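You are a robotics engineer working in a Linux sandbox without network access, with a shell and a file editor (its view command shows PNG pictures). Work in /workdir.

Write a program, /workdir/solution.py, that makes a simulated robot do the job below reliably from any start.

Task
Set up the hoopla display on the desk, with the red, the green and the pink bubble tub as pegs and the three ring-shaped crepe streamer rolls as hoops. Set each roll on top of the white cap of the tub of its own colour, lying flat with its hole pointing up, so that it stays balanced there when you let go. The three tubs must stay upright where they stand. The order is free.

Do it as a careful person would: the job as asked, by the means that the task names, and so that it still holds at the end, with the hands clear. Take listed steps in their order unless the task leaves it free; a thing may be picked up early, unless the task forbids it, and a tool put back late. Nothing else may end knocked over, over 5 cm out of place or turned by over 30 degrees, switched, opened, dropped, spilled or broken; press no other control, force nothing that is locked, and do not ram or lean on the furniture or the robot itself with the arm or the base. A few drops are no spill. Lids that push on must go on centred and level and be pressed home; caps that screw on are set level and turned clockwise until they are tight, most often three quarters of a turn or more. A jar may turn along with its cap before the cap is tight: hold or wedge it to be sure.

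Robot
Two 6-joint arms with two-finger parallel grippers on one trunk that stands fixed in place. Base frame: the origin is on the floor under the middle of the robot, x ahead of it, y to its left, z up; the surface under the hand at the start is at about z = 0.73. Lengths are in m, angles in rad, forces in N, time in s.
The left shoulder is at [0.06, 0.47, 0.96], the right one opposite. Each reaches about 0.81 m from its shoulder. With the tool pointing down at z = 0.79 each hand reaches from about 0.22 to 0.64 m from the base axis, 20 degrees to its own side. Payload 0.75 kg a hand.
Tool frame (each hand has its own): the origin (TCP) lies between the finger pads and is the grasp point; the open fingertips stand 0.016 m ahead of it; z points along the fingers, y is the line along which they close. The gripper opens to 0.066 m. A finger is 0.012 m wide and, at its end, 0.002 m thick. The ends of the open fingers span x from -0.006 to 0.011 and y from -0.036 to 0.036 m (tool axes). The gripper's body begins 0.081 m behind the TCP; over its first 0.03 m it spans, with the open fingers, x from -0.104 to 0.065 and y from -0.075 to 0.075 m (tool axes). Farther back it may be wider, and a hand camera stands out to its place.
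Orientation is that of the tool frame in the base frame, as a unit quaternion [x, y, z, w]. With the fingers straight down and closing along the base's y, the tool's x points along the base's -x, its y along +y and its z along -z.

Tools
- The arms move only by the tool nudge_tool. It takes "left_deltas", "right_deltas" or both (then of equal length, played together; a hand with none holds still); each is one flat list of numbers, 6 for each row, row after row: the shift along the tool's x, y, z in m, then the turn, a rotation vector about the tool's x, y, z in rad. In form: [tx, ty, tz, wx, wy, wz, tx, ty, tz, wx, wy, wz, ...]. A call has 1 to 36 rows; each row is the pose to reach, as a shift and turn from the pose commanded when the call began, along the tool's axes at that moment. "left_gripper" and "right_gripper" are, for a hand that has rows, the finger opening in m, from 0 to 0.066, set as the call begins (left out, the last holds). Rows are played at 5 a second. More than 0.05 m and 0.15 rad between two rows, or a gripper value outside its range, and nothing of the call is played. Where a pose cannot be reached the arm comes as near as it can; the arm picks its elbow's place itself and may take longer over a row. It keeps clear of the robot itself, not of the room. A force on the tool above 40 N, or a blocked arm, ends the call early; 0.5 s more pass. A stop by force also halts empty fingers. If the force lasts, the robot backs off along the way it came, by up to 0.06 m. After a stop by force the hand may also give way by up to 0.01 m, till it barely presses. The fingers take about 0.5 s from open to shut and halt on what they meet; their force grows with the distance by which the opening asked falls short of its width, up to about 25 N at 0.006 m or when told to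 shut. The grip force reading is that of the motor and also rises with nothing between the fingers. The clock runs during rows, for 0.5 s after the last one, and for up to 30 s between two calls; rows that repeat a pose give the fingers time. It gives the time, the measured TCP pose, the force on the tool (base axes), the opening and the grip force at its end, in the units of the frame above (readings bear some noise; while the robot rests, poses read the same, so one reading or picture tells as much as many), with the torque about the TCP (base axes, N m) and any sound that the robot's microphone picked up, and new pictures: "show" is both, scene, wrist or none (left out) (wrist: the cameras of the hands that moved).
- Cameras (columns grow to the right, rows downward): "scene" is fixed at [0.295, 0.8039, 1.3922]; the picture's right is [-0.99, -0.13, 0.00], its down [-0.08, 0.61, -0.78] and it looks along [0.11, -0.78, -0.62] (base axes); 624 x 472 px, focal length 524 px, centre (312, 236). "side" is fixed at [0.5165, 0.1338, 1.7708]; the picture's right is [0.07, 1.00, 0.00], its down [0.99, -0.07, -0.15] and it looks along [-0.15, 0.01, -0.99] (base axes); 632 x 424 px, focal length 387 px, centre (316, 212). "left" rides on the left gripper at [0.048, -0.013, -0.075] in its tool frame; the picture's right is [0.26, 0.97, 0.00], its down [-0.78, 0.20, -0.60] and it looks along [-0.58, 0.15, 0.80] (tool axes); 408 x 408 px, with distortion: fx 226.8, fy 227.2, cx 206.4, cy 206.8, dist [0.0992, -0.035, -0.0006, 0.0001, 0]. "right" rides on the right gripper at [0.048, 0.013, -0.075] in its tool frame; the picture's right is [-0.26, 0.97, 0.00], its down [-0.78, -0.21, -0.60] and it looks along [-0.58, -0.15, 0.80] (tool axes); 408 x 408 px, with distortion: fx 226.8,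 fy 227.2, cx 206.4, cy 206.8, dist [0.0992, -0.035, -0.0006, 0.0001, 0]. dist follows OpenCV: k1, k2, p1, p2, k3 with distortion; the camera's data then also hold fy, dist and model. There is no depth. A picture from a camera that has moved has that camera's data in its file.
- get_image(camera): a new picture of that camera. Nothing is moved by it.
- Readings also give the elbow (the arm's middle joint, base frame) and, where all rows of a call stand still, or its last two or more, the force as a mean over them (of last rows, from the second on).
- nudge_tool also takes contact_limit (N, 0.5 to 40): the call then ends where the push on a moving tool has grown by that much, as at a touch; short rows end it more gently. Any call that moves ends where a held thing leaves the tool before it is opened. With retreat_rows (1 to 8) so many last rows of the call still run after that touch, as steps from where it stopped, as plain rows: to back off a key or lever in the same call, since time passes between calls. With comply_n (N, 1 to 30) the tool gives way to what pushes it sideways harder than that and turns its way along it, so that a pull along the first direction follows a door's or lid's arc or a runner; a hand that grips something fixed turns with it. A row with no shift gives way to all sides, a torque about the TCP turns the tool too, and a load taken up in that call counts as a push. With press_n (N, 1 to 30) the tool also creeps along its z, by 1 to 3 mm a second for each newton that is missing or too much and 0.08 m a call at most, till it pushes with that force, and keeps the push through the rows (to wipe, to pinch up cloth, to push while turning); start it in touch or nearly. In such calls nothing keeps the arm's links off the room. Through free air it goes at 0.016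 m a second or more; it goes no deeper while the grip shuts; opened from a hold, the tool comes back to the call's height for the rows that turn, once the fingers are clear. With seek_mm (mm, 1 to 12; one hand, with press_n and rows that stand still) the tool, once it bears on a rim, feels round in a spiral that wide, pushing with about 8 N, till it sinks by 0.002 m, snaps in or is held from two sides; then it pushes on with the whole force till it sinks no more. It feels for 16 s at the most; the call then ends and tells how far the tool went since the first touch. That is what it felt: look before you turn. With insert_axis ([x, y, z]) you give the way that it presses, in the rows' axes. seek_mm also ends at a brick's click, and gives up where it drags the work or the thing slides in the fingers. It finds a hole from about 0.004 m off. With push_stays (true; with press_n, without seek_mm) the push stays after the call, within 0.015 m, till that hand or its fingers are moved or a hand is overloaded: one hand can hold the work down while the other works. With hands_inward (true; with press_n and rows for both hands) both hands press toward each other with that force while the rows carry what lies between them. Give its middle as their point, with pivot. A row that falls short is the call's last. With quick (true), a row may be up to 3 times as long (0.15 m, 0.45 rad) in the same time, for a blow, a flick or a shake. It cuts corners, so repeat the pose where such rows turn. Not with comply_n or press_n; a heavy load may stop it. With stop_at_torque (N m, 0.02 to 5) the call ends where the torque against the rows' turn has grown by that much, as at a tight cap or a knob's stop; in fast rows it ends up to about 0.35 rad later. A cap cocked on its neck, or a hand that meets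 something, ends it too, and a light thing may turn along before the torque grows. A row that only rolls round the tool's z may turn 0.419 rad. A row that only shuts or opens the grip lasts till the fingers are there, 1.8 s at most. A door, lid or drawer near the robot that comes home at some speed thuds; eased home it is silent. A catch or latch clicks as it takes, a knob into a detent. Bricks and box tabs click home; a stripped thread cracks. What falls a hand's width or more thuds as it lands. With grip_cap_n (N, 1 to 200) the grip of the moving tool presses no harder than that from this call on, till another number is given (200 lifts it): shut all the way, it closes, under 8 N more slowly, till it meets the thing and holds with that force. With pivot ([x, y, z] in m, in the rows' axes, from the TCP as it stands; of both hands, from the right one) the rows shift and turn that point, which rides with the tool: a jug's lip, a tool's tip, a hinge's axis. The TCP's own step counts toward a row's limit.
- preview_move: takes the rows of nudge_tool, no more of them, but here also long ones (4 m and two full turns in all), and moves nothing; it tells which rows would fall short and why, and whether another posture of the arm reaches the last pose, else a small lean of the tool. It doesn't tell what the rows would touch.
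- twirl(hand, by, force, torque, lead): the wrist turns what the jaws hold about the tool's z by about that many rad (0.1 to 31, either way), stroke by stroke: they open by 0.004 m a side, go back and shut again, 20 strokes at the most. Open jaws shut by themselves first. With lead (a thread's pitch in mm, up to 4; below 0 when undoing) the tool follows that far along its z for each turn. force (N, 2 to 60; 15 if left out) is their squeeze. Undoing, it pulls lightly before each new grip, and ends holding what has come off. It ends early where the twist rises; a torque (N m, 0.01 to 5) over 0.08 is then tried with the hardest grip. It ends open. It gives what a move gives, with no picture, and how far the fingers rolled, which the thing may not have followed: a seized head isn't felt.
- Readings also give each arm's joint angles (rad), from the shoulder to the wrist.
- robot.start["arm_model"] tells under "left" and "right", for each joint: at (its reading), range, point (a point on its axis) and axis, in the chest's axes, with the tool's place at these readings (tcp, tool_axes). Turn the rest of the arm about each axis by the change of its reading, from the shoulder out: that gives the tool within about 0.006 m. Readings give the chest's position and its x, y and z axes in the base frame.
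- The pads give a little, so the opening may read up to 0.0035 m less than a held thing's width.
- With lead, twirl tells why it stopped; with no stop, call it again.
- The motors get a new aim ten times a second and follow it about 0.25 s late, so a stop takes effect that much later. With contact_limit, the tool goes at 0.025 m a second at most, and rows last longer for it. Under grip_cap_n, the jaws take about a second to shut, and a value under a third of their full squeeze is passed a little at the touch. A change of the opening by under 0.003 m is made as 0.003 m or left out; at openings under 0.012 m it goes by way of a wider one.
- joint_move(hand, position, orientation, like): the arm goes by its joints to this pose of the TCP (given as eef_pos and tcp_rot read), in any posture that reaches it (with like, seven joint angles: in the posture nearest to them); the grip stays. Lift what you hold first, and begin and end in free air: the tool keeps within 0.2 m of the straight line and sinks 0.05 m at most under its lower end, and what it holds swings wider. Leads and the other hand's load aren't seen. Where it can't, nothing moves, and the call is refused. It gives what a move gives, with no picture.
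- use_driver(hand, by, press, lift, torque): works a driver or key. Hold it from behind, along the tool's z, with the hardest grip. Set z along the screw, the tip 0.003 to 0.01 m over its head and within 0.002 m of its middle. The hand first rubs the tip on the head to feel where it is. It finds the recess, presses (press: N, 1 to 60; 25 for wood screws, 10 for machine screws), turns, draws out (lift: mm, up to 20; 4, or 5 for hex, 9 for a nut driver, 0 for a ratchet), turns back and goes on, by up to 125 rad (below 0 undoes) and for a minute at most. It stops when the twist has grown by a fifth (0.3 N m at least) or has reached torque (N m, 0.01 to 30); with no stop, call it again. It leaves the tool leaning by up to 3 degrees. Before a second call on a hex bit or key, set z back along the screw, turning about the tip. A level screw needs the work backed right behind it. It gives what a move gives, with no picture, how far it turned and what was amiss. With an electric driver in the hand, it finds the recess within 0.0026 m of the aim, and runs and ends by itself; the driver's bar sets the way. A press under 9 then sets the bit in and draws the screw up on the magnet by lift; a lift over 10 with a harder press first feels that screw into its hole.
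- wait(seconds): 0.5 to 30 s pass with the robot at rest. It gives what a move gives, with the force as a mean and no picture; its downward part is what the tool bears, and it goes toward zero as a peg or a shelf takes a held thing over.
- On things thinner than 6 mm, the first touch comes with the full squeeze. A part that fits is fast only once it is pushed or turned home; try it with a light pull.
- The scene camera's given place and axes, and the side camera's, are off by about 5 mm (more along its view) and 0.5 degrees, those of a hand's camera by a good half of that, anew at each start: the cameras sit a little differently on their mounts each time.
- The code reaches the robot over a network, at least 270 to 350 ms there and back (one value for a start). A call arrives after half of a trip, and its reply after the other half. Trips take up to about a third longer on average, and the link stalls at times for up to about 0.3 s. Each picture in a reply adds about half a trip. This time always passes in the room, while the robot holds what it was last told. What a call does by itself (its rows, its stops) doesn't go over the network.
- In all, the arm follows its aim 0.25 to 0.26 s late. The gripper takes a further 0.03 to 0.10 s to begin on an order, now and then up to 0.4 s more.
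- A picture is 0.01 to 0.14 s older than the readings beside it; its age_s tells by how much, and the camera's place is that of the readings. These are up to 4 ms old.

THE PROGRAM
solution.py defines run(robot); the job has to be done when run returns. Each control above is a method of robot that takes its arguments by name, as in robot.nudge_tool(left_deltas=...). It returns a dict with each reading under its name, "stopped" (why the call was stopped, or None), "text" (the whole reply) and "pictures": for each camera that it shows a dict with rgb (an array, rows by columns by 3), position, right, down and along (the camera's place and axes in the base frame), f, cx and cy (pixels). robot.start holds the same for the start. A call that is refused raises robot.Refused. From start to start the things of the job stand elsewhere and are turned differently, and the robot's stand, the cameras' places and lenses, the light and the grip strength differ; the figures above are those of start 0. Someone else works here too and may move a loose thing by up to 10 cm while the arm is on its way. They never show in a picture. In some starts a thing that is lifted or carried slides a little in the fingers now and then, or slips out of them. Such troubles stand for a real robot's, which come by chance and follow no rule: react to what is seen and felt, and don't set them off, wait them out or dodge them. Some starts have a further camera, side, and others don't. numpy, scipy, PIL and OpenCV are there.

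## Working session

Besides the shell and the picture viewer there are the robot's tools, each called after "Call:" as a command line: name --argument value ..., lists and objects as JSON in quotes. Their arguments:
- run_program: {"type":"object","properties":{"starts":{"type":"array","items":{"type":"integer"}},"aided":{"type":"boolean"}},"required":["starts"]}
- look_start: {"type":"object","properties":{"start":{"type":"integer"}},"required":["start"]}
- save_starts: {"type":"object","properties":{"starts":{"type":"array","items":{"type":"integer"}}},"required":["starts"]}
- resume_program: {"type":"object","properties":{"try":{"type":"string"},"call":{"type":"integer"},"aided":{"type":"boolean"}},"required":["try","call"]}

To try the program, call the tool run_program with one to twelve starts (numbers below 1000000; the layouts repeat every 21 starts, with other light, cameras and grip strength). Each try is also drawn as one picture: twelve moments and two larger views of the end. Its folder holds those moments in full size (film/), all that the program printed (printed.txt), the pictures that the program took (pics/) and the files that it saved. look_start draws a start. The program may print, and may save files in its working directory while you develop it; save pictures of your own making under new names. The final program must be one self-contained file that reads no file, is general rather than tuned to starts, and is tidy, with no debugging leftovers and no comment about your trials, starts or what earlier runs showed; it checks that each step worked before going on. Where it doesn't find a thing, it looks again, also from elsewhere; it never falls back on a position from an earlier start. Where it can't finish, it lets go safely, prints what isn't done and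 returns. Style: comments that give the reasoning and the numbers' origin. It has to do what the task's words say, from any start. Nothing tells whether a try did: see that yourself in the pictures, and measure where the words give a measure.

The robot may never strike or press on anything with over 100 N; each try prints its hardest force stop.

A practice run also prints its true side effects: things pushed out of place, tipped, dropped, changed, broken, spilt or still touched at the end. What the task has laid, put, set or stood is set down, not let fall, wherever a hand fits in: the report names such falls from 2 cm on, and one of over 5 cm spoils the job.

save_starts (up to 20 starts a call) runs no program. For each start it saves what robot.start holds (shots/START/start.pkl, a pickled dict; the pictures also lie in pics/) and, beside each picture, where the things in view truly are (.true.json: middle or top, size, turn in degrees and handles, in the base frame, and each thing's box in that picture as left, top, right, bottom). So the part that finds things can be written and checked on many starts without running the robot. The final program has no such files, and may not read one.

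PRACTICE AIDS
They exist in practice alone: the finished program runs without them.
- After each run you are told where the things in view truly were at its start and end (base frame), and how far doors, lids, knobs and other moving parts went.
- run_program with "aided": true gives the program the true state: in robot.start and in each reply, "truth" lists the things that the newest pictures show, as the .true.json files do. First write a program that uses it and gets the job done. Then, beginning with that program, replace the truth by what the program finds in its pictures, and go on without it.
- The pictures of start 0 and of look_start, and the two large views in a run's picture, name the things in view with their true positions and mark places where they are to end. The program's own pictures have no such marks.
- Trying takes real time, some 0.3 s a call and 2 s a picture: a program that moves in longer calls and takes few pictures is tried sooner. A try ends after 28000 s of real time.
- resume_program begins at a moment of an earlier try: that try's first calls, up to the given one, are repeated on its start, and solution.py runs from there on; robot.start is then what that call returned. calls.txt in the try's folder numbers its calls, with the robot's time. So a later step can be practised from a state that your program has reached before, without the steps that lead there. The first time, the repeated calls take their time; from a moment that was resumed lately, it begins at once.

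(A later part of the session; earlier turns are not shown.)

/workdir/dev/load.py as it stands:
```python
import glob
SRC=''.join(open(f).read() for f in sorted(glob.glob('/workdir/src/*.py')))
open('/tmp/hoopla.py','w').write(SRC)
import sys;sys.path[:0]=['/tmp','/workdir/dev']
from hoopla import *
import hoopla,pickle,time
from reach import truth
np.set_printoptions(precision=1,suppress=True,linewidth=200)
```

```bash
cd /workdir; cat dev/replay.py dev/tail.py dev/ex.py dev/build.sh dev/noside.py; ls runs | tail -20; ls runs/013_start121383
```

```text
from load import *
class Stop(BaseException):pass
class Replay:
    class Refused(Exception):pass
    def __init__(s,run,upto):
        s.log=pickle.load(open(f'../runs/{run}/log.pkl','rb'));s.start=s.log[0][2];s.i=0;s.upto=upto
    def __getattr__(s,name):
        def call(**a):
            s.i+=1
            if s.i>s.upto or s.i>=len(s.log) or s.log[s.i][0]!=name: raise Stop
            return s.log[s.i][2]
        return call
def upto(run,n,hook=None):
    r=Replay(run,n);job=Job(r)
    if hook:hook(job)
    try:
        for _ in range(50):
            try:
                if not job.step():break
            except Setback as e: print(r.i,e)
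    except Stop: pass
    return job
def draw(w,name,keys=None,z=3):
    v=w.aim(name);im=cv2.resize((v.rgb*255).astype(np.uint8),None,fx=z,fy=z,interpolation=cv2.INTER_CUBIC)
    for t in w.things():
        for p in v.project(t.world(contour(t,v.position))):
            if np.isfinite(p).all():cv2.circle(im,tuple(((p+.5)*z).astype(int)),1,(255,255,255),-1)
        for p in edges(v,t,w.things(t.key),3)[1]: cv2.circle(im,tuple(((p+.5)*z).astype(int)),2,(0,0,255),-1)
    return im


# ======== development only ========
import pickle as _pickle, traceback as _tb, sys as _sys
np.set_printoptions(precision=1, suppress=True, linewidth=200)
_run = run
_lines = []
_print = print
def _log(t): _lines.append(t)
def print(*a): t = " ".join(map(str, a)); _lines.append(t); _print(t)
class _Rec:
    def __init__(s, robot):
        s.r, s.start, s.Refused, s.log = robot, robot.start, robot.Refused, [('start', {}, robot.start)]
    def __getattr__(s, name):
        def call(**a):
            r = getattr(s.r, name)(**a); s.log.append((name, a, r)); return r
        return call
def _truth(job):
    out = ''
    for t in job.robot.log[-1][2].get('truth', []):
        kind = 'tub' if 'bubble' in t['name'] else 'roll' if 'crepe' in t['name'] else None
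        c = [u for u in job.world.things() if u.kind == kind]
        if not c: continue
        u = min(c, key=lambda u: norm(u.middle - t['centre']))
        if u.key == job._key or u.key == (job._key[0], 'tub') or t['tilt'] > 2:
            out += f" {u.colour[0]}{kind[0]}{np.array(t['centre'])*1000} t{t['tilt']} e{(u.middle - t['centre'])*1000}"
    return out
_play = Job.play
def _p(job, hand, commands, show=None, **o):
    fr = _sys._getframe(1); names = []
    while fr and len(names) < 4:
        if fr.f_code.co_name not in ('move', '_s', '_p'): names.append(fr.f_code.co_name)
        if 'key' in fr.f_locals and isinstance(fr.f_locals['key'], tuple): job._key = fr.f_locals['key']
        fr = fr.f_back
    job._key = getattr(job, '_key', ('', ''))
    f1 = _sys._getframe(1); goal = f1.f_locals.get('goals'); f2 = _sys._getframe(2)
    try:
        _play(job, hand, commands, show, **o)
    finally:
        arm = job.arms[hand]; r = job.robot.log[-1][2]; line = f"{len(job.robot.log)-1:3d} t={r['time']:5.1f} {hand[0]} {names[0][:8]:8s} n{len(commands):2d} p{arm.position*1000}"
        if goal is not None: line += f" trk{(arm.position - arm.pose(goal[-1])[0]) @ about(2, goal[-1][0])*1000}"
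        if f2.f_code.co_name in ('steer', 'touch_down'):
            try: line += f" miss{job.approaches[hand].miss(job.goal(f2.f_locals['target']), f2.f_locals.get('station', (0, 0)))*1000}"
            except KeyError: pass
        line += f" F{norm(r[hand+'_wrist_force']):.0f} op{arm.opening*1000:.1f}"
        if show: line += ' seen ' + ' '.join(f'{k[0][0]}{k[1][0]}{job.world.evidence(hand, k)*100:.0f}' for k in job.world.KEYS if k in job.world.poses and k[0] == job._key[0] and k not in job.world.holder) + f" err{job.world.poses[hand][0]*1000}{np.degrees(rotvec(job.world.poses[hand][1]))}"
        k = job.held(hand)
        if k and show: f, A = job.world.poses[k]; line += f" held{(f + A[:, 2]*GRIP_H)*1000} lean{np.degrees(np.arccos(-A[2, 2])):.1f} side{np.degrees(A[1, 2]):.1f}"
        _log(line + _truth(job) + (f" STOP {r['stopped']}" if r['stopped'] else ''))
Job.play = _p
_choose = plan
def plan(world, colours, spots):
    k, a, t, c = _choose(world, colours, spots); _log(f'PLAN {k} {a.hand} lean {np.degrees(a.lean):.0f} swing {np.degrees(a.swing):.0f} to {t if isinstance(t, tuple) else t*1000} cost {c:.1f} spots {len(spots)}'); return k, a, t, c
_stand = World.stand
def _st(w, thing, spread):
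    if spread == 0.015: print('MOVED', thing.key, (thing.foot - w.thing(thing.key).foot)*1000)
    _stand(w, thing, spread)
World.stand = _st
_forget = World.forget
def _fg(w, key):
    print('FORGET', key); _forget(w, key)
World.forget = _fg
def run(robot):
    _lines.clear()
    rec = _Rec(robot)
    try:
        _run(rec)
    except Exception:
        print(_tb.format_exc())
    finally:
        if type(robot).__name__ != 'Mock': _pickle.dump(rec.log, open('log.pkl', 'wb')); open('log.txt', 'w').write('\n'.join(_lines) + '\n')
import sys,re
f,a,b=sys.argv[1],int(sys.argv[2]),int(sys.argv[3]);drop=sys.argv[4:] 
on=False
for l in open(f'/workdir/runs/{f}/log.txt'):
    m=re.match(r'\s*(\d+) t=',l)
    if m: on=a<=int(m[1])<=b
    if on:
        if 'err' not in drop: l=re.sub(r' err\[[^]]*\]\[[^]]*\]','',l)
        l=re.sub(r' e\[[^]]*\]','',l) if 'e' not in drop else l
        l=re.sub(r' held\[[^]]*\]','',l) if 'held' not in drop else l
        print(re.sub(r'\[ ','[',re.sub(r' +',' ',l)).rstrip().replace(". ", " ").replace(".]", "]"))
#!/bin/bash
cd /workdir
if [ "$1" = final ]; then cat src/*.py > solution.py; else cat src/*.py dev/tail.py > solution.py; fi
python -m py_compile solution.py && rm -rf __pycache__ && wc -l solution.py


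# ======== development only: a start without the side camera ========
class _NoSide:
    def __init__(s, robot):
        s.r, s.Refused = robot, robot.Refused
        s.start = dict(robot.start); s.start['pictures'] = {k: v for k, v in robot.start['pictures'].items() if k != 'side'}
    def get_image(s, camera):
        assert camera != 'side'
        return s.r.get_image(camera=camera)
    def nudge_tool(s, **a): return s.r.nudge_tool(**a)
_run2 = run
def run(robot): _run2(_NoSide(robot))
011_start522176
011_start534528
011_start572222
011_start656052
011_start758851
011_start800391
012_start1
012_start10
012_start2
012_start4
012_start7
012_start8
013_start11120
013_start121383
013_start210853
013_start370551
013_start61182
013_start678032
013_start800205
013_start922714
calls.txt
film
film.png
log.pkl
log.txt
pics
printed.txt
solution.py
```

```bash
cd /workdir; cat src/a_vision.py src/b_world.py
```

```text
"""Hoopla display: set each streamer roll, hole up, on the cap of the tub of its colour.

The arms are soft and their readings are off by millimetres and degrees, while a roll leaves
the open fingers only about 2 mm a side. So every move is aimed by sight: the outlines of the
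rolls and tubs are fitted in all pictures, and one filter keeps their places together with the
errors of the cameras and the hands. A planner picks the order, the hand and its posture.
"""
import functools
import itertools

import cv2
import numpy as np
from numpy.lib.stride_tricks import sliding_window_view

# Sizes in m, measured from the outlines of the things in the hand cameras' pictures.
DESK_Z = 0.73
ROLL_R, ROLL_H = 0.0318, 0.044
SQUASH = 0.91  # what is left of a gripped roll's width between the fingers
TUB_R, TUB_H = 0.0173, 0.105
CAP_R, COLLAR_H = 0.0161, 0.0922  # the tub's colour ends at the collar, under the white cap
COLOURS = ("red", "green", "pink")
HANDS = ("left", "right")
UP = np.array([0.0, 0.0, 1.0])


class Setback(Exception):
    """A step did not work out; the job is planned anew from what is seen then."""


def turn(rotvec):
    return cv2.Rodrigues(np.asarray(rotvec, float))[0]


def rotvec(matrix):
    return cv2.Rodrigues(matrix)[0].ravel()


def norm(v):
    return float(np.linalg.norm(v))


def unit(v):
    return v / np.linalg.norm(v, axis=-1, keepdims=True)


def ring(radius, angles, z):
    return np.stack(np.broadcast_arrays(radius * np.cos(angles), radius * np.sin(angles), z), -1)


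# ---------------------------------------------------------------- seeing

class Thing:
    """A roll or a tub: a round body with its foot (the middle of its underside) and its axes.
    A gripped roll is squashed along its y."""

    def __init__(self, key, foot, axes=np.eye(3), squash=1.0):
        self.key, (self.colour, self.kind) = key, key
        self.foot, self.axes, self.scale = np.array(foot, float), axes, np.array([1, squash, 1])
        self.radius, self.height = (ROLL_R, ROLL_H) if self.kind == "roll" else (TUB_R, TUB_H)
        self.middle = self.foot + axes[:, 2] * self.height / 2

    def local(self, points):
        return (points - self.foot) @ self.axes / self.scale

    def world(self, points):
        return self.foot + (points * self.scale) @ self.axes.T

    def rims(self, margin=0.0):
        """Points round the lower and the upper rim."""
        angles, heights = np.linspace(0, 2 * np.pi, 20, False), np.array([[-margin], [self.height + margin]])
        return self.world(ring(self.radius + margin, angles, heights).reshape(-1, 3))

    def distance(self, points):
        """How far the points are from the body; below 0 inside it."""
        local = self.local(points)
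        out = np.hypot(local[..., 0], local[..., 1]) - self.radius
        over = np.abs(local[..., 2] - self.height / 2) - self.height / 2
        return np.where((out > 0) & (over > 0), np.hypot(out, over), np.maximum(out, over))

    def covers(self, eye, points, margin):
        """Which sight lines from the eye through the points pass through this body, and
        which of them do so before they reach their point."""
        start, way = self.local(eye), self.local(points) - self.local(eye)
        a = (way[:, :2] ** 2).sum(1) + 1e-12
        b = way[:, :2] @ start[:2] / a
        root = b * b - (start[:2] @ start[:2] - (self.radius + margin) ** 2) / a
        half = np.sqrt(np.maximum(root, 0))
        faces = (np.array([[-margin], [self.height + margin]]) - start[2]) / (way[:, 2] + 1e-12)
        enter = np.maximum(-b - half, faces.min(0))
        hit = (root > 0) & (enter < np.minimum(-b + half, faces.max(0))) & (enter > 0)
        return hit, hit & (enter < 1)


class View:
    """One picture with its camera and its colour classes."""

    def __init__(self, picture):
        axes = turn(rotvec(np.column_stack([picture[k] for k in ("right", "down", "along")])))
        self.given = self.position, self.axes = np.array(picture["position"], float), axes
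        self.focal = np.array([picture["f"], picture.get("fy", picture["f"])])
        self.centre = np.array([picture["cx"], picture["cy"]]) - 0.5  # pixel middles are whole numbers here
        self.dist = np.array(picture.get("dist", np.zeros(5)), float)
        self.rgb = np.asarray(picture["rgb"], np.float32)[:, :, :3] / 255
        # The limits are wide enough for the cameras' casts and for shadow. The desk's hue is
        # 25 to 45 degrees. Red is the more saturated of red and pink, and the two classes overlap.
        smooth = cv2.GaussianBlur(self.rgb, (0, 0), 0.7)
        hue, sat, val = np.moveaxis(cv2.cvtColor(smooth, cv2.COLOR_RGB2HSV), 2, 0)
        hue = (hue + 90) % 360 - 90
        vivid = (sat > 0.2) & (sat * val > 0.075)
        warm = vivid & (hue > -45) & (hue < 20)
        washed = (hue > -62) & (hue < -15) & (sat > 0.11) & (val > 0.9)  # pink in an overexposed picture
        masks = {"green": vivid & (hue > 66) & (hue < 155),
                 "red": warm & (sat > 0.54) & (hue > -6),
                 "pink": warm & (hue < 16) & ((sat < 0.6) | (hue < -4)) & (val > 0.27) | washed,
                 "white": (sat < 0.27) & (val > 0.55)}
        # The robot is black: what lies behind it is unknown rather than absent.
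        masks["hidden"] = (val < 0.4) & ~(masks["green"] | masks["red"] | masks["pink"])
        self.masks = {name: mask.astype(np.float32) for name, mask in masks.items()}

    def project(self, points):
        """Pixels of base-frame points; NaN behind the camera or far outside its field."""
        local = (points - self.position) @ self.axes
        depth = np.where(local[..., 2] > 0.01, local[..., 2], np.nan)
        x, y = local[..., 0] / depth, local[..., 1] / depth
        r2 = np.where(x * x + y * y < 2.2, x * x + y * y, np.nan)
        k1, k2, p1, p2, k3 = self.dist
        radial = 1 + r2 * (k1 + r2 * (k2 + r2 * k3))
        return np.stack([x * radial + 2 * p1 * x * y + p2 * (r2 + 2 * x * x),
                         y * radial + 2 * p2 * x * y + p1 * (r2 + 2 * y * y)], -1) * self.focal + self.centre

    def silhouettes(self, things, margin):
        covered = np.zeros(self.rgb.shape[:2], np.uint8)
        for thing in things:
            pixels = self.project(thing.rims(margin))
            pixels = pixels[np.isfinite(pixels[:, 0])].round().astype(np.int32)
            if len(pixels) > 2:
                cv2.fillConvexPoly(covered, cv2.convexHull(pixels), 1)
        return covered > 0

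    def masks_without(self, things, sought=None):
        """The colour classes with these things blanked out, so that none is taken for another,
        except where the thing sought is expected in front of them."""
        blank = self.silhouettes(things, 0.002)
        if sought:
            nearer = [t for t in things if norm(t.middle - self.position) < norm(sought.middle - self.position)]
            blank = blank & ~self.silhouettes([sought], 0) | self.silhouettes(nearer, 0.002)
        return {name: np.where(blank, np.float32(name == "hidden"), mask) for name, mask in self.masks.items()}


def sample(image, pixels):
    """The image's values at these rows of pixels; NaN outside it."""
    pixels = np.nan_to_num(pixels, nan=-9.0).astype(np.float32)
    return cv2.remap(image, pixels, None, cv2.INTER_LINEAR,
                     borderMode=cv2.BORDER_CONSTANT, borderValue=(np.nan,) * 3)


def outline(eye, radius, low, high, count, slide=0.0):
    """Points on the silhouette of an upright cylinder, as its top arc, its two flanks and
    its bottom arc. eye is (..., 3) in the cylinder's frame. slide moves the points along the
    silhouette, anticlockwise as the eye sees it."""
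    bearing = np.arctan2(eye[..., 1:2], eye[..., 0:1])
    half = np.arccos(np.minimum(radius / (np.hypot(eye[..., 0:1], eye[..., 1:2]) + 1e-9), 1))
    t = (np.arange(count) + 0.5 + slide) / count
    near, far = bearing + half * (2 * t - 1), bearing + half + (2 * np.pi - 2 * half) * t
    top = ring(radius, np.where(eye[..., 2:] > high, far, 2 * bearing - near), high)
    bottom = ring(radius, np.where(eye[..., 2:] > low, near, 2 * bearing - far), low)
    flanks = np.concatenate([ring(radius, bearing + half + 0 * t, low + (high - low) * t),
                             ring(radius, bearing - half + 0 * t, high + (low - high) * t)], -2)
    return top, flanks, bottom


def match(view, masks, thing, feet):
    """How well the picture shows the thing standing at each of these feet: near 1 if its
    inside has the right colours and its surroundings have not, 0 if hidden, below 0 if absent."""
    eye = (view.position - feet) @ thing.axes

    def read(layer, points):
        return sample(masks[layer], view.project(feet[:, None] + np.concatenate(points, 1) @ thing.axes.T))

    def vote(good, points):
        return np.nan_to_num(np.minimum(2 * good + read("hidden", points), 2) - 1).mean(1)

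    # The probes keep about 4 mm from the outline, the step of the search.
    if thing.kind == "roll":
        inside = (outline(eye, ROLL_R - 0.005, 0.003, ROLL_H - 0.003, 8)
                  + outline(eye, ROLL_R / 2, 0.010, ROLL_H - 0.012, 4))
        around = outline(eye, ROLL_R + 0.004, -0.004, ROLL_H + 0.004, 8)
        score = vote(read(thing.colour, inside), inside)
    else:
        # The tub's near side, below and above its pale label, and the top of its cap.
        angles = np.arctan2(eye[:, 1:2], eye[:, 0:1]) + [-0.75, -0.25, 0.25, 0.75]
        inside = [ring(TUB_R, angles, z) for z in (0.007, 0.014, 0.021, 0.067, 0.075, 0.083)]
        around = outline(eye, TUB_R + 0.005, -0.004, COLLAR_H, 8)[1:]
        cap = outline(eye, CAP_R * 0.6, COLLAR_H + 0.005, TUB_H - 0.002, 4)
        score = 0.75 * vote(read(thing.colour, inside), inside) + 0.25 * vote(read("white", cap), cap)
    return score - np.nan_to_num(read(thing.colour, around)).mean(1)


def search(view, masks, thing, span, handicap=lambda feet: 0):
    """The thing shifted, by up to span in x and y, to where the picture shows it best, and its
    match. Places that are unlikely may be given a handicap."""
    best, score = thing.foot, -1.0
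    for step, reach in ((0.006, span), (0.0015, (0.006, 0.006))):
        x, y = np.meshgrid(*(np.arange(-s, s + step / 2, step) for s in reach))
        feet = best + np.column_stack([x.ravel(), y.ravel(), np.zeros(x.size)])
        probes = feet[:, None] + thing.axes[:, 2] * thing.height * np.array([[0.1], [0.4], [0.7]])
        feet = feet[(sample(masks[thing.colour], view.project(probes).transpose(1, 0, 2)) > 0).any(0)]
        if len(feet):
            scores = match(view, masks, thing, feet)
            winner = (scores - handicap(feet)).argmax()
            best, score = feet[winner], float(scores[winner])
    return Thing(thing.key, best, thing.axes), score


def contour(thing, eye, slide=0.0):
    """The edges of the thing's coloured part that the eye sees, in the thing's frame."""
    eye = thing.local(eye)
    if thing.kind == "roll":
        return np.concatenate(outline(eye, ROLL_R, 0, ROLL_H, 24, slide))
    _, flanks, bottom = outline(eye, TUB_R, 0, COLLAR_H - 0.006, 30, slide)
    collar = outline(eye, CAP_R, COLLAR_H, TUB_H, 20, -slide)[2]
    return np.concatenate([flanks, bottom, collar])


def edges(view, thing, others, reach):
    """Looks up to reach pixels across the thing's predicted outline for the place where its
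    colour ends. Returns points of the outline (thing's frame), the pixels found, and normals."""
    points = contour(thing, view.position)
    pixels = view.project(thing.world(points))
    along = view.project(thing.world(contour(thing, view.position, 0.1))) - pixels
    normals = np.column_stack([-along[:, 1], along[:, 0]])
    normals /= np.linalg.norm(normals, axis=1, keepdims=True) + 1e-12
    # Along each normal, in half pixels: the sharpest fall of the colour class, the nearer the better.
    # The colour must stay away for 10 px, since a tub has white bubbles of about that size on it.
    offsets = np.arange(-reach - 4, reach + 11.1, 0.5)
    lines = pixels[:, None] + offsets[:, None] * normals[:, None]
    colour = sliding_window_view(sample(view.masks[thing.colour], lines), 5, axis=1).mean(2)
    fall = np.nan_to_num(colour[:, 2:-24] - sliding_window_view(colour[:, 10:], 17, axis=1).max(2), nan=-1)
    index = (fall - 0.15 * np.abs(offsets[8:-22]) / reach).argmax(1)
    # The edge lies where the colours on its two sides are half blended.
    rows = np.arange(len(points))
    window = rows[:, None], index[:, None] + np.arange(17)
    rgb, hidden = sample(view.rgb, lines)[window], sample(view.masks["hidden"], lines)[window]
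    inside, outside = rgb[:, 2:5].mean(1), rgb[:, 12:15].mean(1)
    contrast = ((outside - inside) ** 2).sum(1)
    blend = ((rgb[:, 4:13] - inside[:, None]) * (outside - inside)[:, None]).sum(2) / (contrast[:, None] + 1e-9)
    found = offsets[index + 8] + 0.5 * (4.5 - np.clip(blend, 0, 1).sum(1))
    good = (fall[rows, index] > 0.7) & (contrast > 0.01) & (hidden[:, 12:].mean(1) < 0.5) & np.isfinite(found)
    for other in others:
        hit, in_front = other.covers(view.position, thing.world(points), 0.003)
        alike = (other.colour == "green") == (thing.colour == "green")
        good &= ~(hit if alike else in_front)
    return points[good], (pixels + found[:, None] * normals)[good], normals[good]


class World:
    """An extended Kalman filter over the poses of the six things and the errors of the four
    cameras. A hand camera's error is that of its hand, which stays about the same in the tool
    frame from one posture to the next. A held roll's pose is kept in the tool frame too."""

    KEYS = tuple(itertools.product(COLOURS, ("roll", "tub")))
    NAMES = ("scene", "side") + HANDS + KEYS
    SLOTS = {name: np.arange(6 * i, 6 * i + 6) for i, name in enumerate(NAMES)}
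    REST = np.zeros(6 * len(NAMES))
    SURE = 0.55  # a match that look-alikes on the desk do not reach
    BARE = 0.15  # a place with less of a thing's colour than this does not hold the thing

    def __init__(self, arms):
        self.arms, self.poses, self.holder = arms, {}, {}
        self.handled = set()  # the rolls that have been picked up, and so may be on a cap
        self.cov = np.eye(len(self.REST))
        self.views = {}  # each camera's newest picture
        # The data sheet's errors, in m and rad.
        for name in ("scene", "side"):
            self.reset(name, np.zeros(3), np.eye(3), [0.008] * 3 + [0.01] * 3)
        for name in HANDS:
            self.reset(name, np.zeros(3), np.eye(3), [0.007] * 3 + [0.05] * 3)

    def reset(self, name, position, axes, spread):
        slot = self.SLOTS[name]
        self.poses[name] = position, axes
        self.cov[slot] = self.cov[:, slot] = 0
        self.loosen(name, spread)

    def loosen(self, name, spread):
        self.cov[self.SLOTS[name], self.SLOTS[name]] += np.square(spread)

    def drift(self, hand, travel):
        """A hand's error changes with the posture. And the arm's first joint, which no weight
        holds to one side, has a degree or two of play that its reading does not show."""
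        arm, slot = self.arms[hand], self.SLOTS[hand]
        self.loosen(hand, [0.0008 + 0.012 * travel] * 3 + [0.004 + 0.06 * travel] * 3)
        play = 0.015 * np.r_[np.cross(UP, arm.position - arm.shoulder) @ arm.axes, UP @ arm.axes]
        self.cov[np.ix_(slot, slot)] += np.outer(play, play)

    def stand(self, thing, spread):
        """The thing rests on something level, its place known to about spread."""
        self.holder.pop(thing.key, None)
        self.reset(thing.key, thing.foot, thing.axes, [spread, spread, 0.0005, 0.005, 0.005, 0.005])

    def hold(self, key, hand):
        """The roll rides with the hand from now on; the fingers have centred it between them."""
        roll, (position, axes) = self.thing(key), self.tool(hand)
        up, across = unit(UP @ axes * [1, 0, 1]), np.array([0.0, 1.0, 0.0])
        self.holder[key] = hand
        self.handled.add(key)
        self.reset(key, (roll.foot - position) @ axes * [1, 0, 1],
                   np.column_stack([np.cross(across, up), across, up]), [0.004] * 3 + [0.04] * 3)

    def forget(self, key):
        self.holder.pop(key, None)
        self.poses.pop(key, None)

    def pose(self, name, x=REST):
        (position, axes), change = self.poses[name], x[self.SLOTS[name]]
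        return position + change[:3], turn(change[3:]) @ axes

    def tool(self, hand, x=REST):
        """Where the hand truly is."""
        arm, (shift, twist) = self.arms[hand], self.pose(hand, x)
        return arm.position + arm.axes @ shift, arm.axes @ twist

    def thing(self, key, x=REST):
        foot, axes = self.pose(key, x)
        if key not in self.holder:
            return Thing(key, foot, axes)
        position, tool = self.tool(self.holder[key], x)
        return Thing(key, position + tool @ foot, tool @ axes, SQUASH)

    def things(self, but=None, x=REST):
        return [self.thing(key, x) for key in self.KEYS if key in self.poses and key != but]

    def cap(self, colour):
        return self.thing((colour, "tub")).foot + UP * TUB_H

    def seat(self, colour):
        """Where on its cap a roll goes: on the middle, or up to 3 mm off it, away from a tub so
        near that the two rolls would be under 12 mm apart."""
        cap = self.cap(colour)
        aways = [cap - self.cap(other) for other in COLOURS if other != colour and (other, "tub") in self.poses]
        return cap + sum(unit(away) * np.clip(ROLL_R + 0.006 - norm(away) / 2, 0, 0.003) for away in aways)

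    def aim(self, name, x=REST):
        """The camera's newest view, with the camera put where it truly is."""
        view = self.views[name]
        if name in HANDS:
            (position, axes), arm = self.tool(name, x), self.arms[name]
            twist = axes @ arm.axes.T
            view.position = position + twist @ (view.given[0] - arm.position)
        else:
            shift, twist = self.pose(name, x)
            view.position = view.given[0] + shift
        view.axes = twist @ view.given[1]
        return view

    def linearise(self, name, key, marks, x):
        """By how many pixels points of a thing miss their marks, how that depends on the state,
        and how many pixels a mm of the thing spans."""
        points, pixels, normals = marks

        def misses(state):
            seen_at = self.aim(name, state).project(self.thing(key, state).world(points))
            return np.nan_to_num(((seen_at - pixels) * normals).sum(1))

        now, slopes = misses(x), np.zeros((len(points), len(x)))
        for part in {name, key, self.holder.get(key, key)}:
            for i in self.SLOTS[part]:
                slopes[:, i] = (misses(x + 1e-6 * (np.arange(len(x)) == i)) - now) / 1e-6
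        view = self.aim(name, x)
        return now, slopes, 0.001 * view.focal[0] / norm(self.thing(key, x).middle - view.position)

    def solve(self, name, marks, x, scale):
        """Two robust Gauss-Newton steps. A point is good to 0.7 px and 0.6 mm, but neighbours share
        their errors, so each counts a quarter. A tub's glossy flanks mirror the desk, which can
        move its whole outline a mm or two inward: its seeming width says little of its distance."""
        prior = np.linalg.inv(self.cov)
        for _ in range(2):
            info, pull = prior.copy(), prior @ x
            for key in marks:
                miss, slopes, mm = self.linearise(name, key, marks[key], x)
                scatter = 4 * np.diag(0.7 ** 2 + (0.6 * mm) ** 2 + (miss / scale) ** 2)
                weighted = np.linalg.solve(scatter + (1.5 * mm) ** 2 * (key[1] == "tub"), slopes).T
                info, pull = info + weighted @ slopes, pull + weighted @ miss
            x = x - np.linalg.solve(info, pull)
        return x, info

    def sight(self, name, key):
        """Searches the picture for a standing thing, on the desk as far round as someone may have
        moved it. Returns its middle as marks, or None. A thing that shows much better where the
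        filter cannot explain it (beyond 4 sigma) has been moved, and starts afresh there."""
        view, thing = self.aim(name), self.thing(key)
        expected, span = view.project(thing.middle), 0.12 if thing.foot[2] < DESK_Z + TUB_H / 2 else 0.02
        if not np.isfinite(expected).all():
            return None

        def marks(pixel):
            return np.tile([0, 0, thing.height / 2], (2, 1)), np.tile(pixel, (2, 1)), np.eye(2)

        _, slopes, mm = self.linearise(name, key, marks(expected), self.REST)
        weights = np.linalg.inv(slopes @ self.cov @ slopes.T + 4 * (1 + mm ** 2) * np.eye(2))  # good to 2 px and 2 mm

        def surprise(feet):
            shifts = view.project(feet + thing.middle - thing.foot) - expected
            return np.fmin((shifts @ weights * shifts).sum(-1) / 16, 1)

        masks = view.masks_without(self.things(but=key), thing)
        found, score = search(view, masks, thing, (span, span), lambda feet: 0.4 * surprise(feet))
        pixel = view.project(found.middle)
        if score < self.SURE or not np.isfinite(pixel).all():
            return None
        if surprise(found.foot) == 1:
            self.stand(found, 0.015)
        return marks(pixel)

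    def update(self, name, picture):
        """Takes in a picture: first the things' rough places in it, then their outlines."""
        self.views[name] = View(picture)
        eye = self.aim(name).position
        # Far things are too small in a hand camera, and the side camera sees tubs end on.
        keys = [thing.key for thing in self.things()
                if not (name in HANDS and norm(thing.middle - eye) > 0.45 or name == "side" and thing.kind == "tub")]
        for key in keys:
            self.loosen(key, [0.002] * 3 + [0.03] * 3 if key in self.holder else [0.0005] * 2 + [0] * 4)
        marks = {key: self.sight(name, key) for key in keys if key not in self.holder}
        x, _ = self.solve(name, {key: m for key, m in marks.items() if m}, self.REST, 20)
        for reach in (24, 12, 6, 3, 3) if name in HANDS else (5, 3, 2):
            marks = {key: edges(self.aim(name, x), self.thing(key, x), self.things(key, x), reach) for key in keys}
            marks = {key: m for key, m in marks.items() if len(m[0]) >= 6}  # fewer are strays
            x, info = self.solve(name, marks, x, max(1, reach / 4))
        self.poses = {part: self.pose(part, x) for part in self.poses}
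        self.cov = np.linalg.inv(info)

    def discover(self, name, picture, least):
        """Searches the whole desk for the things whose place is not known, best match first.
        Returns how many it finds."""
        self.views[name] = View(picture)
        view = self.aim(name)
        for count in itertools.count():
            keys = [key for key in self.missing() if not (name == "side" and key[1] == "tub")]
            masks = view.masks_without(self.things())
            finds = [search(view, masks, Thing(key, [0.5, 0, DESK_Z]), (0.3, 0.6)) for key in keys]
            for key in keys:
                if key in self.handled and (key[0], "tub") in self.poses:
                    roll = Thing(key, self.cap(key[0]))
                    finds.append(search(view, view.masks_without(self.things(), roll), roll, (0.006, 0.006)))
            found, score = max(finds, key=lambda find: find[1], default=(None, -1))
            if score < least:
                return count
            self.stand(found, 0.03)

    def missing(self):
        return [key for key in self.KEYS if key not in self.poses]

    def evidence(self, name, key):
        """The share of a standing thing's place in the camera's newest picture that has its colour.
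        What is hidden or white (cap, label, glare) does not count; NaN if under a third is left."""
        view, thing = self.aim(name), self.thing(key)
        masks = view.masks_without(self.things(but=key), thing)
        place = view.silhouettes([thing], -0.002)
        shown = place & (masks[thing.colour] >= masks["hidden"] + masks["white"])
        return masks[thing.colour][shown].mean() if shown.sum() > place.sum() / 3 else np.nan

    def confirms(self, name, key):
        """A roll has to show plainly. A tub, which the held roll may hide, must just not be absent."""
        share = self.evidence(name, key)
        return share > 0.7 if key[1] == "roll" else not share < self.BARE

    def drop_absent(self, name):
        """Forgets the things whose places the camera's newest picture shows bare."""
        for thing in self.things():
            if thing.key not in self.holder and not (name == "side" and thing.kind == "tub"):
                if self.evidence(name, thing.key) < self.BARE:
                    self.forget(thing.key)

    def free_spots(self):
        """Places between the arms where the scene picture shows nothing but desk, or things of the
        job, for 6 cm around. The desk is the smooth, bright stretch that surrounds those things."""
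        view, things, angles = self.aim("scene"), self.things(), np.linspace(0, 2 * np.pi, 60)
        smooth = cv2.GaussianBlur(view.rgb, (0, 0), 0.7)
        slope = np.hypot(cv2.Sobel(smooth, -1, 1, 0), cv2.Sobel(smooth, -1, 0, 1)).max(2) / 8
        patches = cv2.connectedComponents(np.uint8((slope < 0.03) & (smooth.max(2) > 0.5)), connectivity=4)[1]
        around = view.project(np.array([ring(0.05, angles, DESK_Z) + thing.foot * [1, 1, 0] for thing in things]))
        votes = np.bincount(np.nan_to_num(sample(np.float32(patches), around)).astype(int).ravel(), minlength=2)
        desk = np.float32((patches == 1 + votes[1:].argmax()) | view.silhouettes(things, 0.012))
        spots = np.array([[x, y, DESK_Z] for x in np.linspace(0.3, 0.54, 9) for y in np.linspace(-0.15, 0.15, 11)])
        discs = spots[:, None] + ring(np.linspace(0, 0.06, 8)[:, None], angles, 0).reshape(-1, 3)
        return spots[np.nan_to_num(sample(desk, view.project(discs))).mean(1) > 0.98]
```

```bash
cd /workdir/dev; cat load.py; python ex.py 013_start121383 0 75 | cut -c1-220
```

```text
import glob
SRC=''.join(open(f).read() for f in sorted(glob.glob('/workdir/src/*.py')))
open('/tmp/hoopla.py','w').write(SRC)
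import sys;sys.path[:0]=['/tmp','/workdir/dev']
from hoopla import *
import hoopla,pickle,time
from reach import truth
np.set_printoptions(precision=1,suppress=True,linewidth=200)
 1 t= 6.4 l park n26 p[340.3 471.7 1071.4] trk[0.5 1.9 -8.6] F14 op66.1
 2 t= 10.7 r park n17 p[341.3 -470.4 1074.9] trk[1.5 -0.2 -5.1] F15 op66.1
PLAN ('pink', 'roll') right lean 33 swing 0 to ('pink', 'tub') cost 0.0 spots 73
 4 t= 15.9 r steer n14 p[347.7 -313 942.7] trk[0.8 3.4 5.3] miss[2.9 4.1 -1.6] F9 op66.1 seen pr100 pt92 pr[412 -293 752] t0 pt[483 -177 782] t0
 5 t= 19.5 r steer n11 p[361.8 -312.1 855.1] trk[0.8 -0.4 1.1] miss[1.4 4.4 2.4] F9 op66.1 seen pr100 pt82 pr[412 -293 752] t0 pt[483 -177 782] t0
MOVED ('pink', 'roll') [37.5 -12 0 ]
 6 t= 22.4 r steer n 7 p[373 -308.4 812.1] trk[-2.1 1.5 -0.7] miss[-34.9 29.3 -1.4] F13 op66.1 seen pr100 pt63 pr[459 -315 752] t0 pt[483 -177 782] t0
Planning anew: what the hand was making for has been moved.
PLAN ('pink', 'roll') right lean 33 swing 0 to ('pink', 'tub') cost 0.0 spots 73
 7 t= 28.3 r withdraw n20 p[336.6 -322.6 944.7] trk[1.1 2.9 -4.9] F12 op66.1 pr[459 -315 752] t0 pt[483 -177 782] t0
 8 t= 30.4 r steer n 6 p[388.8 -328 947.6] trk[-0.5 -0.9 4.1] miss[-0.9 8.3 3.8] F13 op66.1 seen pr100 pt89 pr[459 -315 752] t0 pt[483 -177 782] t0
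 9 t= 34.3 r steer n12 p[408 -327.2 854.2] trk[2 1.4 0.6] miss[3.1 3.4 0.5] F9 op66.1 seen pr100 ptnan pr[459 -315 752] t0 pt[483 -177 782] t0
 10 t= 37.1 r steer n 7 p[418.8 -324.7 812.9] trk[-1.1 1.4 -0.7] miss[-1.6 -9.4 -1.7] F13 op66.1 seen pr100 ptnan pr[459 -315 752] t0 pt[483 -177 782] t0
 11 t= 39.6 r steer n 7 p[425.3 -312.3 787.1] trk[-0.9 -0.2 0.4] miss[-1.1 2.5 1 ] F12 op66.1 seen pr100 ptnan pr[459 -315 752] t0 pt[483 -177 782] t0
 12 t= 41.7 r steer n 4 p[428.2 -312.7 787.2] trk[1.4 0.8 1 ] miss[1.5 0.8 1.3] F12 op66.1 seen pr100 ptnan pr[459 -315 752] t0 pt[483 -177 782] t0
 13 t= 44.6 r steer n 8 p[457.4 -303.7 763.7] trk[1.8 -1.8 -0.2] miss[1.9 -1.9 -0.4] F13 op66.1 seen pr100 ptnan pr[459 -314 752] t0 pt[483 -177 782] t0
 14 t= 47.1 r grip n 6 p[458.9 -303.7 764.2] F8 op56.2 pr[461 -315 752] t0 pt[483 -177 782] t0
 15 t= 49.8 r withdraw n20 p[463.2 -302.5 808.4] trk[4.3 -0.5 -141.8] F13 op56.2 seen pt86 lean32.8 side-0.6 pr[463 -310 796] t1 pt[483 -177 782] t0
 16 t= 54.1 r withdraw n16 p[410.8 -324.2 952.7] trk[-56.6 0 1.9] F15 op56.2 pr[411 -331 941] t1 pt[483 -177 782] t0
 17 t= 56.8 r steer n 9 p[432.5 -201 964.9] trk[-10.2 1 15.5] miss[-8.8 5.2 17.6] F13 op56.2 seen ptnan lean32.8 side-0.2 pr[434 -209 954] t1 pt[483 -177 782] t0
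 18 t= 60.0 r steer n 9 p[488.4 -172.3 910.5] trk[23.3 -4.8 3.2] miss[23.5 -7.8 3.1] F16 op56.2 seen ptnan lean33.1 side-0.4 pr[490 -182 899] t0 pt[483 -177 782] t0
 19 t= 62.6 r steer n 6 p[464.4 -176.7 895.2] trk[1.6 3 -12.2] miss[2.1 2.5 -12.7] F16 op56.2 seen ptnan lean33.4 side-0.5 pr[467 -187 884] t1 pt[483 -177 782] t0
 20 t= 65.2 r steer n 6 p[480.7 -167.9 889.8] trk[6.5 -0.1 7.8] miss[6.4 -0.1 8.2] F15 op56.2 seen ptnan lean33.0 side-0.3 pr[483 -177 879] t2 pt[483 -177 782] t0
 21 t= 67.3 r steer n 5 p[482.2 -171.2 880.2] trk[5.6 -3.5 -1.2] miss[5.3 -4.8 -1.1] F6 op56.2 seen pt100 lean32.9 side-0.1 pr[485 -181 869] t1 pt[483 -177 782] t0
 22 t= 69.3 r steer n 4 p[468.9 -169.6 873.7] trk[-4.4 4.4 -7.7] miss[-4.4 5.9 -8 ] F19 op56.2 seen ptnan lean32.9 side-0.1 pr[471 -179 863] t0 pt[483 -177 782] t0
 23 t= 71.4 r steer n 5 p[473.3 -177.6 885.1] trk[-5.8 -3.4 3.3] miss[-6 -3.8 3.5] F10 op56.2 seen ptnan lean32.7 side0.1 pr[476 -187 874] t1 pt[483 -177 782] t0
 24 t= 74.1 r touch_do n 8 p[485.5 -161.5 875.2] trk[9.4 2 6.6] miss[7.6 1.7 7.5] F15 op56.2 pr[488 -171 864] t1 pt[483 -177 782] t0
 25 t= 75.4 r touch_do n 2 p[486.7 -160.3 874.2] F17 op56.2 pr[489 -170 863] t1 pt[483 -177 782] t0
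 26 t= 76.7 r touch_do n 2 p[486.6 -160 871.4] F17 op56.2 pr[489 -170 860] t1 pt[483 -177 782] t0
 27 t= 77.9 r touch_do n 2 p[486.9 -159.9 868.6] F12 op56.2 pr[489 -170 858] t0 pt[483 -177 782] t0
 28 t= 79.2 r touch_do n 2 p[488.3 -158.7 868.1] F17 op56.2 pr[491 -168 857] t1 pt[484 -177 783] t1
 29 t= 80.3 r touch_do n 1 p[488.5 -158.6 868.1] F15 op56.2 seen pt100 lean33.3 side0.0 pr[491 -168 857] t1 pt[484 -177 783] t1
 30 t= 82.6 r withdraw n 6 p[481.4 -166.4 888.7] trk[-10.3 -2.2 -4.4] F20 op56.2 seen ptnan lean33.6 side0.1 pr[484 -176 877] t1 pt[483 -177 782] t0
 31 t= 84.8 r steer n 5 p[477.4 -167.5 880.9] trk[3.2 1.2 -0.8] miss[3.3 1.5 -0.2] F12 op56.2 seen pt100 lean33.7 side-0.0 pr[480 -177 870] t1 pt[483 -177 782] t0
 32 t= 86.7 r steer n 4 p[475.6 -173 876.8] trk[-1.5 -1.8 -4.2] miss[-2 -1.8 -4.2] F15 op56.2 seen ptnan lean33.8 side-0.1 pr[478 -183 865] t0 pt[483 -177 782] t0
 33 t= 89.0 r touch_do n 6 p[482.5 -164.5 871.1] trk[4.6 0.9 3 ] miss[2.7 0.8 4 ] F14 op56.2 pr[485 -174 860] t1 pt[483 -177 782] t0
 34 t= 90.3 r touch_do n 2 p[483.5 -163.2 868.6] F15 op56.2 pr[486 -173 857] t1 pt[483 -177 782] t0
 35 t= 91.6 r touch_do n 2 p[484 -162.4 868.3] F13 op56.2 pr[487 -172 857] t0 pt[483 -177 783] t0
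 36 t= 92.6 r touch_do n 1 p[484.2 -162.3 868.4] F12 op56.2 seen ptnan lean34.0 side-0.0 pr[487 -172 857] t0 pt[483 -177 783] t0
 37 t= 95.1 r grip n 6 p[483.9 -162.4 866.5] F15 op66.1 pr[487 -172 857] t0 pt[483 -177 782] t0
 38 t= 98.6 r withdraw n13 p[426.6 -207.1 905.8] trk[-17.6 -1 -20.7] F17 op66.1 seen pr100 pt98 pr[487 -172 857] t0 pt[483 -177 782] t0
PLAN ('green', 'roll') right lean 27 swing 0 to ('green', 'tub') cost 1.6 spots 73
 39 t=102.8 r withdraw n11 p[378.9 -238.6 944.3] trk[-17.2 2.6 -5.4] F16 op66.1 gr[330 -87 752] t0 gt[408 -86 782] t0
 40 t=105.5 r steer n 9 p[288.1 -148.7 952.7] trk[-9.9 -9.3 9.7] miss[-10.1 -9.2 10.6] F15 op66.1 seen gr100 gt99 gr[330 -87 752] t0 gt[408 -86 782] t0
 41 t=109.4 r steer n12 p[319 -87.1 840.4] trk[43.3 2.1 -11.8] miss[44.1 -1 -11.3] F14 op66.1 seen gr100 gt97 gr[330 -87 752] t0 gt[408 -86 782] t0
 42 t=112.3 r steer n 7 p[298.5 -124.3 838.4] trk[1.8 -3.6 -13.3] miss[1.4 -5.7 -13.6] F17 op66.1 seen gr100 gt100 gr[330 -87 752] t0 gt[408 -86 782] t0
 43 t=115.0 r steer n 6 p[301.1 -96.2 821.8] trk[11.3 8.4 9.6] miss[13.4 11.7 10.7] F14 op66.1 seen gr100 gtnan gr[330 -87 752] t0 gt[408 -86 782] t0
 44 t=117.4 r steer n 5 p[319.4 -116.1 808.6] trk[6.2 -15.1 -2.3] miss[6.1 -24.2 -3.1] F5 op66.1 seen gr100 gt100 gr[330 -87 752] t0 gt[408 -86 782] t0
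 45 t=119.9 r steer n 6 p[275.1 -97.5 807.1] trk[-3.6 24.2 -5.4] miss[2.2 37.3 -2.2] F16 op66.1 seen gr100 gtnan gr[330 -87 752] t0 gt[408 -86 782] t0
 46 t=122.5 r steer n 7 p[339.8 -134.7 813.5] trk[2.2 -38.5 5 ] miss[6.9 -58.2 2.5] F9 op66.1 seen gr97 gt100 gr[330 -87 752] t0 gt[408 -86 782] t0
 47 t=126.2 r steer n13 p[271.8 -61.8 798.3] trk[17.2 41.9 13 ] miss[32.3 58.2 19.6] F13 op66.1 seen gr100 gtnan gr[330 -87 752] t0 gt[408 -86 782] t0
MOVED ('green', 'roll') [79.5 -73.5 0 ]
 48 t=130.8 r steer n15 p[358.9 -124.5 786.1] trk[18.2 -47 7.4] miss[26.3 60.5 4 ] F13 op65.7 seen gr100 gt99 gr[411 -163 751] t0 gt[408 -86 782] t0
Planning anew: what the hand was making for has been moved.
PLAN ('red', 'roll') left lean 33 swing -130 to ('red', 'tub') cost 2.6 spots 73
 49 t=134.6 r withdraw n25 p[332.3 -122.4 783.2] trk[23.7 25.3 -163.2] F12 op66.1 rr[299 155 752] t0 rt[295 -2 782] t0 gr[393 -159 768] t49
 50 t=141.4 r park n31 p[19.4 -309.3 934.1] trk[-320.4 160.9 -145.9] F13 op66.1 rr[299 155 752] t0 rt[295 -2 782] t0
 52 t=152.9 l steer n49 p[355.1 165.3 950.8] trk[-1.6 -6.6 5.5] miss[13.2 7.1 13.7] F16 op66.1 seen rr100 rt79 rr[299 155 752] t0 rt[295 -2 782] t0
 53 t=156.8 l steer n12 p[353.8 160.1 847.9] trk[2 -1.6 0.8] miss[1.6 9.3 -1.6] F6 op66.1 seen rr100 rt74 rr[299 155 752] t0 rt[295 -2 782] t0
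 54 t=159.6 l steer n 7 p[339.5 162 810.1] trk[-0.5 1 0.6] miss[-0.6 2.5 0.2] F7 op66.1 seen rr100 rtnan rr[299 155 752] t0 rt[295 -2 782] t0
 55 t=162.1 l steer n 7 p[329.7 159.5 781 ] trk[0.8 0.1 -0.9] miss[-0.8 2.6 -0.7] F8 op66.1 seen rr100 rt84 rr[299 155 752] t0 rt[295 -2 782] t0
 56 t=164.0 l steer n 4 p[327.8 160 779.8] trk[-0.7 -0.6 -1.9] miss[0.9 1.5 -1.7] F19 op66.1 seen rr100 rt83 rr[299 155 752] t0 rt[295 -2 782] t0
 57 t=166.8 l steer n 8 p[300.8 155 761.6] trk[1.9 0.8 2.1] miss[-2.8 -1.6 1.8] F7 op66.1 seen rr100 rt100 rr[299 152 752] t0 rt[295 -2 782] t0
 58 t=169.7 l grip n 6 p[300.4 155.2 761.4] F7 op57.0 rr[298 152 752] t0 rt[295 -2 782] t0
 59 t=174.4 l withdraw n19 p[299.1 157 941.8] trk[-2.1 0.5 -3.8] F10 op57.0 seen rt73 lean32.8 side0.4 rr[295 155 933] t1 rt[295 -2 782] t0
 61 t=184.4 l steer n40 p[262.8 51.8 943.9] trk[-0.2 0.9 -1 ] miss[-10.4 -0.4 -5.6] F18 op57.0 seen rt83 lean33.1 side0.6 rr[266 52 932] t4 rt[295 -2 782] t0
 62 t=187.4 l steer n 8 p[282 17.3 914.5] trk[-0.6 -1.1 5 ] miss[-0.9 0.3 5.8] F16 op57.0 seen rt80 lean32.8 side0.6 rr[286 17 903] t1 rt[295 -2 782] t0
 63 t=190.4 l steer n 8 p[291.3 3.1 883.1] trk[1.9 3 0.4] miss[1.3 4.1 0.5] F17 op57.0 seen rt88 lean32.9 side0.6 rr[296 4 872] t1 rt[295 -2 782] t0
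 64 t=192.4 l steer n 4 p[284.7 2.3 881.6] trk[-0.8 -2.2 -1 ] miss[-0.6 -2.2 -0.8] F13 op57.0 seen rt82 lean32.9 side0.5 rr[290 3 870] t0 rt[295 -2 782] t0
 65 t=194.9 l touch_do n 7 p[289.9 0.2 870.5] trk[-0.5 1.8 1.1] miss[-2.6 1.7 2.1] F15 op57.0 rr[295 1 859] t0 rt[295 -2 782] t0
 66 t=196.2 l touch_do n 2 p[290.4 -0.3 868.5] F17 op57.0 rr[296 0 857] t0 rt[295 -2 782] t0
 67 t=197.4 l touch_do n 2 p[290.7 -0.8 868.5] F13 op57.0 rr[296 0 857] t0 rt[295 -2 783] t0
 68 t=198.5 l touch_do n 1 p[290.7 -1 868.8] F13 op57.0 seen rt79 lean32.9 side0.6 rr[296 0 857] t0 rt[295 -2 783] t0
 69 t=201.8 l grip n 6 p[291.2 -1.3 869 ] F4 op66.1 rr[296 -1 857] t0 rt[295 -2 782] t0
 70 t=205.3 l withdraw n13 p[267.9 50.5 920.5] trk[-1.9 -0.9 -8.5] F18 op66.1 seen rr100 rt86 rr[296 -1 857] t0 rt[295 -2 782] t0
PLAN ('green', 'roll') right lean 45 swing 0 to ('green', 'tub') cost 12.4 spots 73
 71 t=210.0 l withdraw n10 p[252.1 88.6 948.2] trk[-1.1 0.9 -0.6] F15 op66.1 gr[428 -171 752] t0 gt[408 -86 782] t0
 72 t=215.5 l park n23 p[340.2 467.8 1076 ] trk[0.4 -2 -4 ] F8 op66.1 gr[428 -171 752] t0 gt[408 -86 782] t0
 73 t=220.6 r steer n40 p[429.4 -197.2 786.3] trk[60.6 -34.4 -154 ] miss[75.6 -41.3 -153.4] F15 op66.1 seen gr100 gt98 gr[462 -120 751] t1 gt[409 -84 784] t6 STOP stopped in row 22 (right hand): the force on the tool pas
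Planning anew: stopped in row 22 (right hand): the force on the tool passed its limit at 45 N (the readings are from after the stop); the commanded pose is now the measured one.
PLAN ('green', 'roll') right lean 45 swing 0 to ('green', 'tub') cost 12.4 spots 73
 75 t=232.5 r withdraw n55 p[410.8 -208.8 861.1] trk[20.4 4.8 -85.4] F9 op66.1 gr[462 -120 752] t0 gt[412 -79 782] t0
MOVED ('green', 'roll') [45 49.5 0 ]
```

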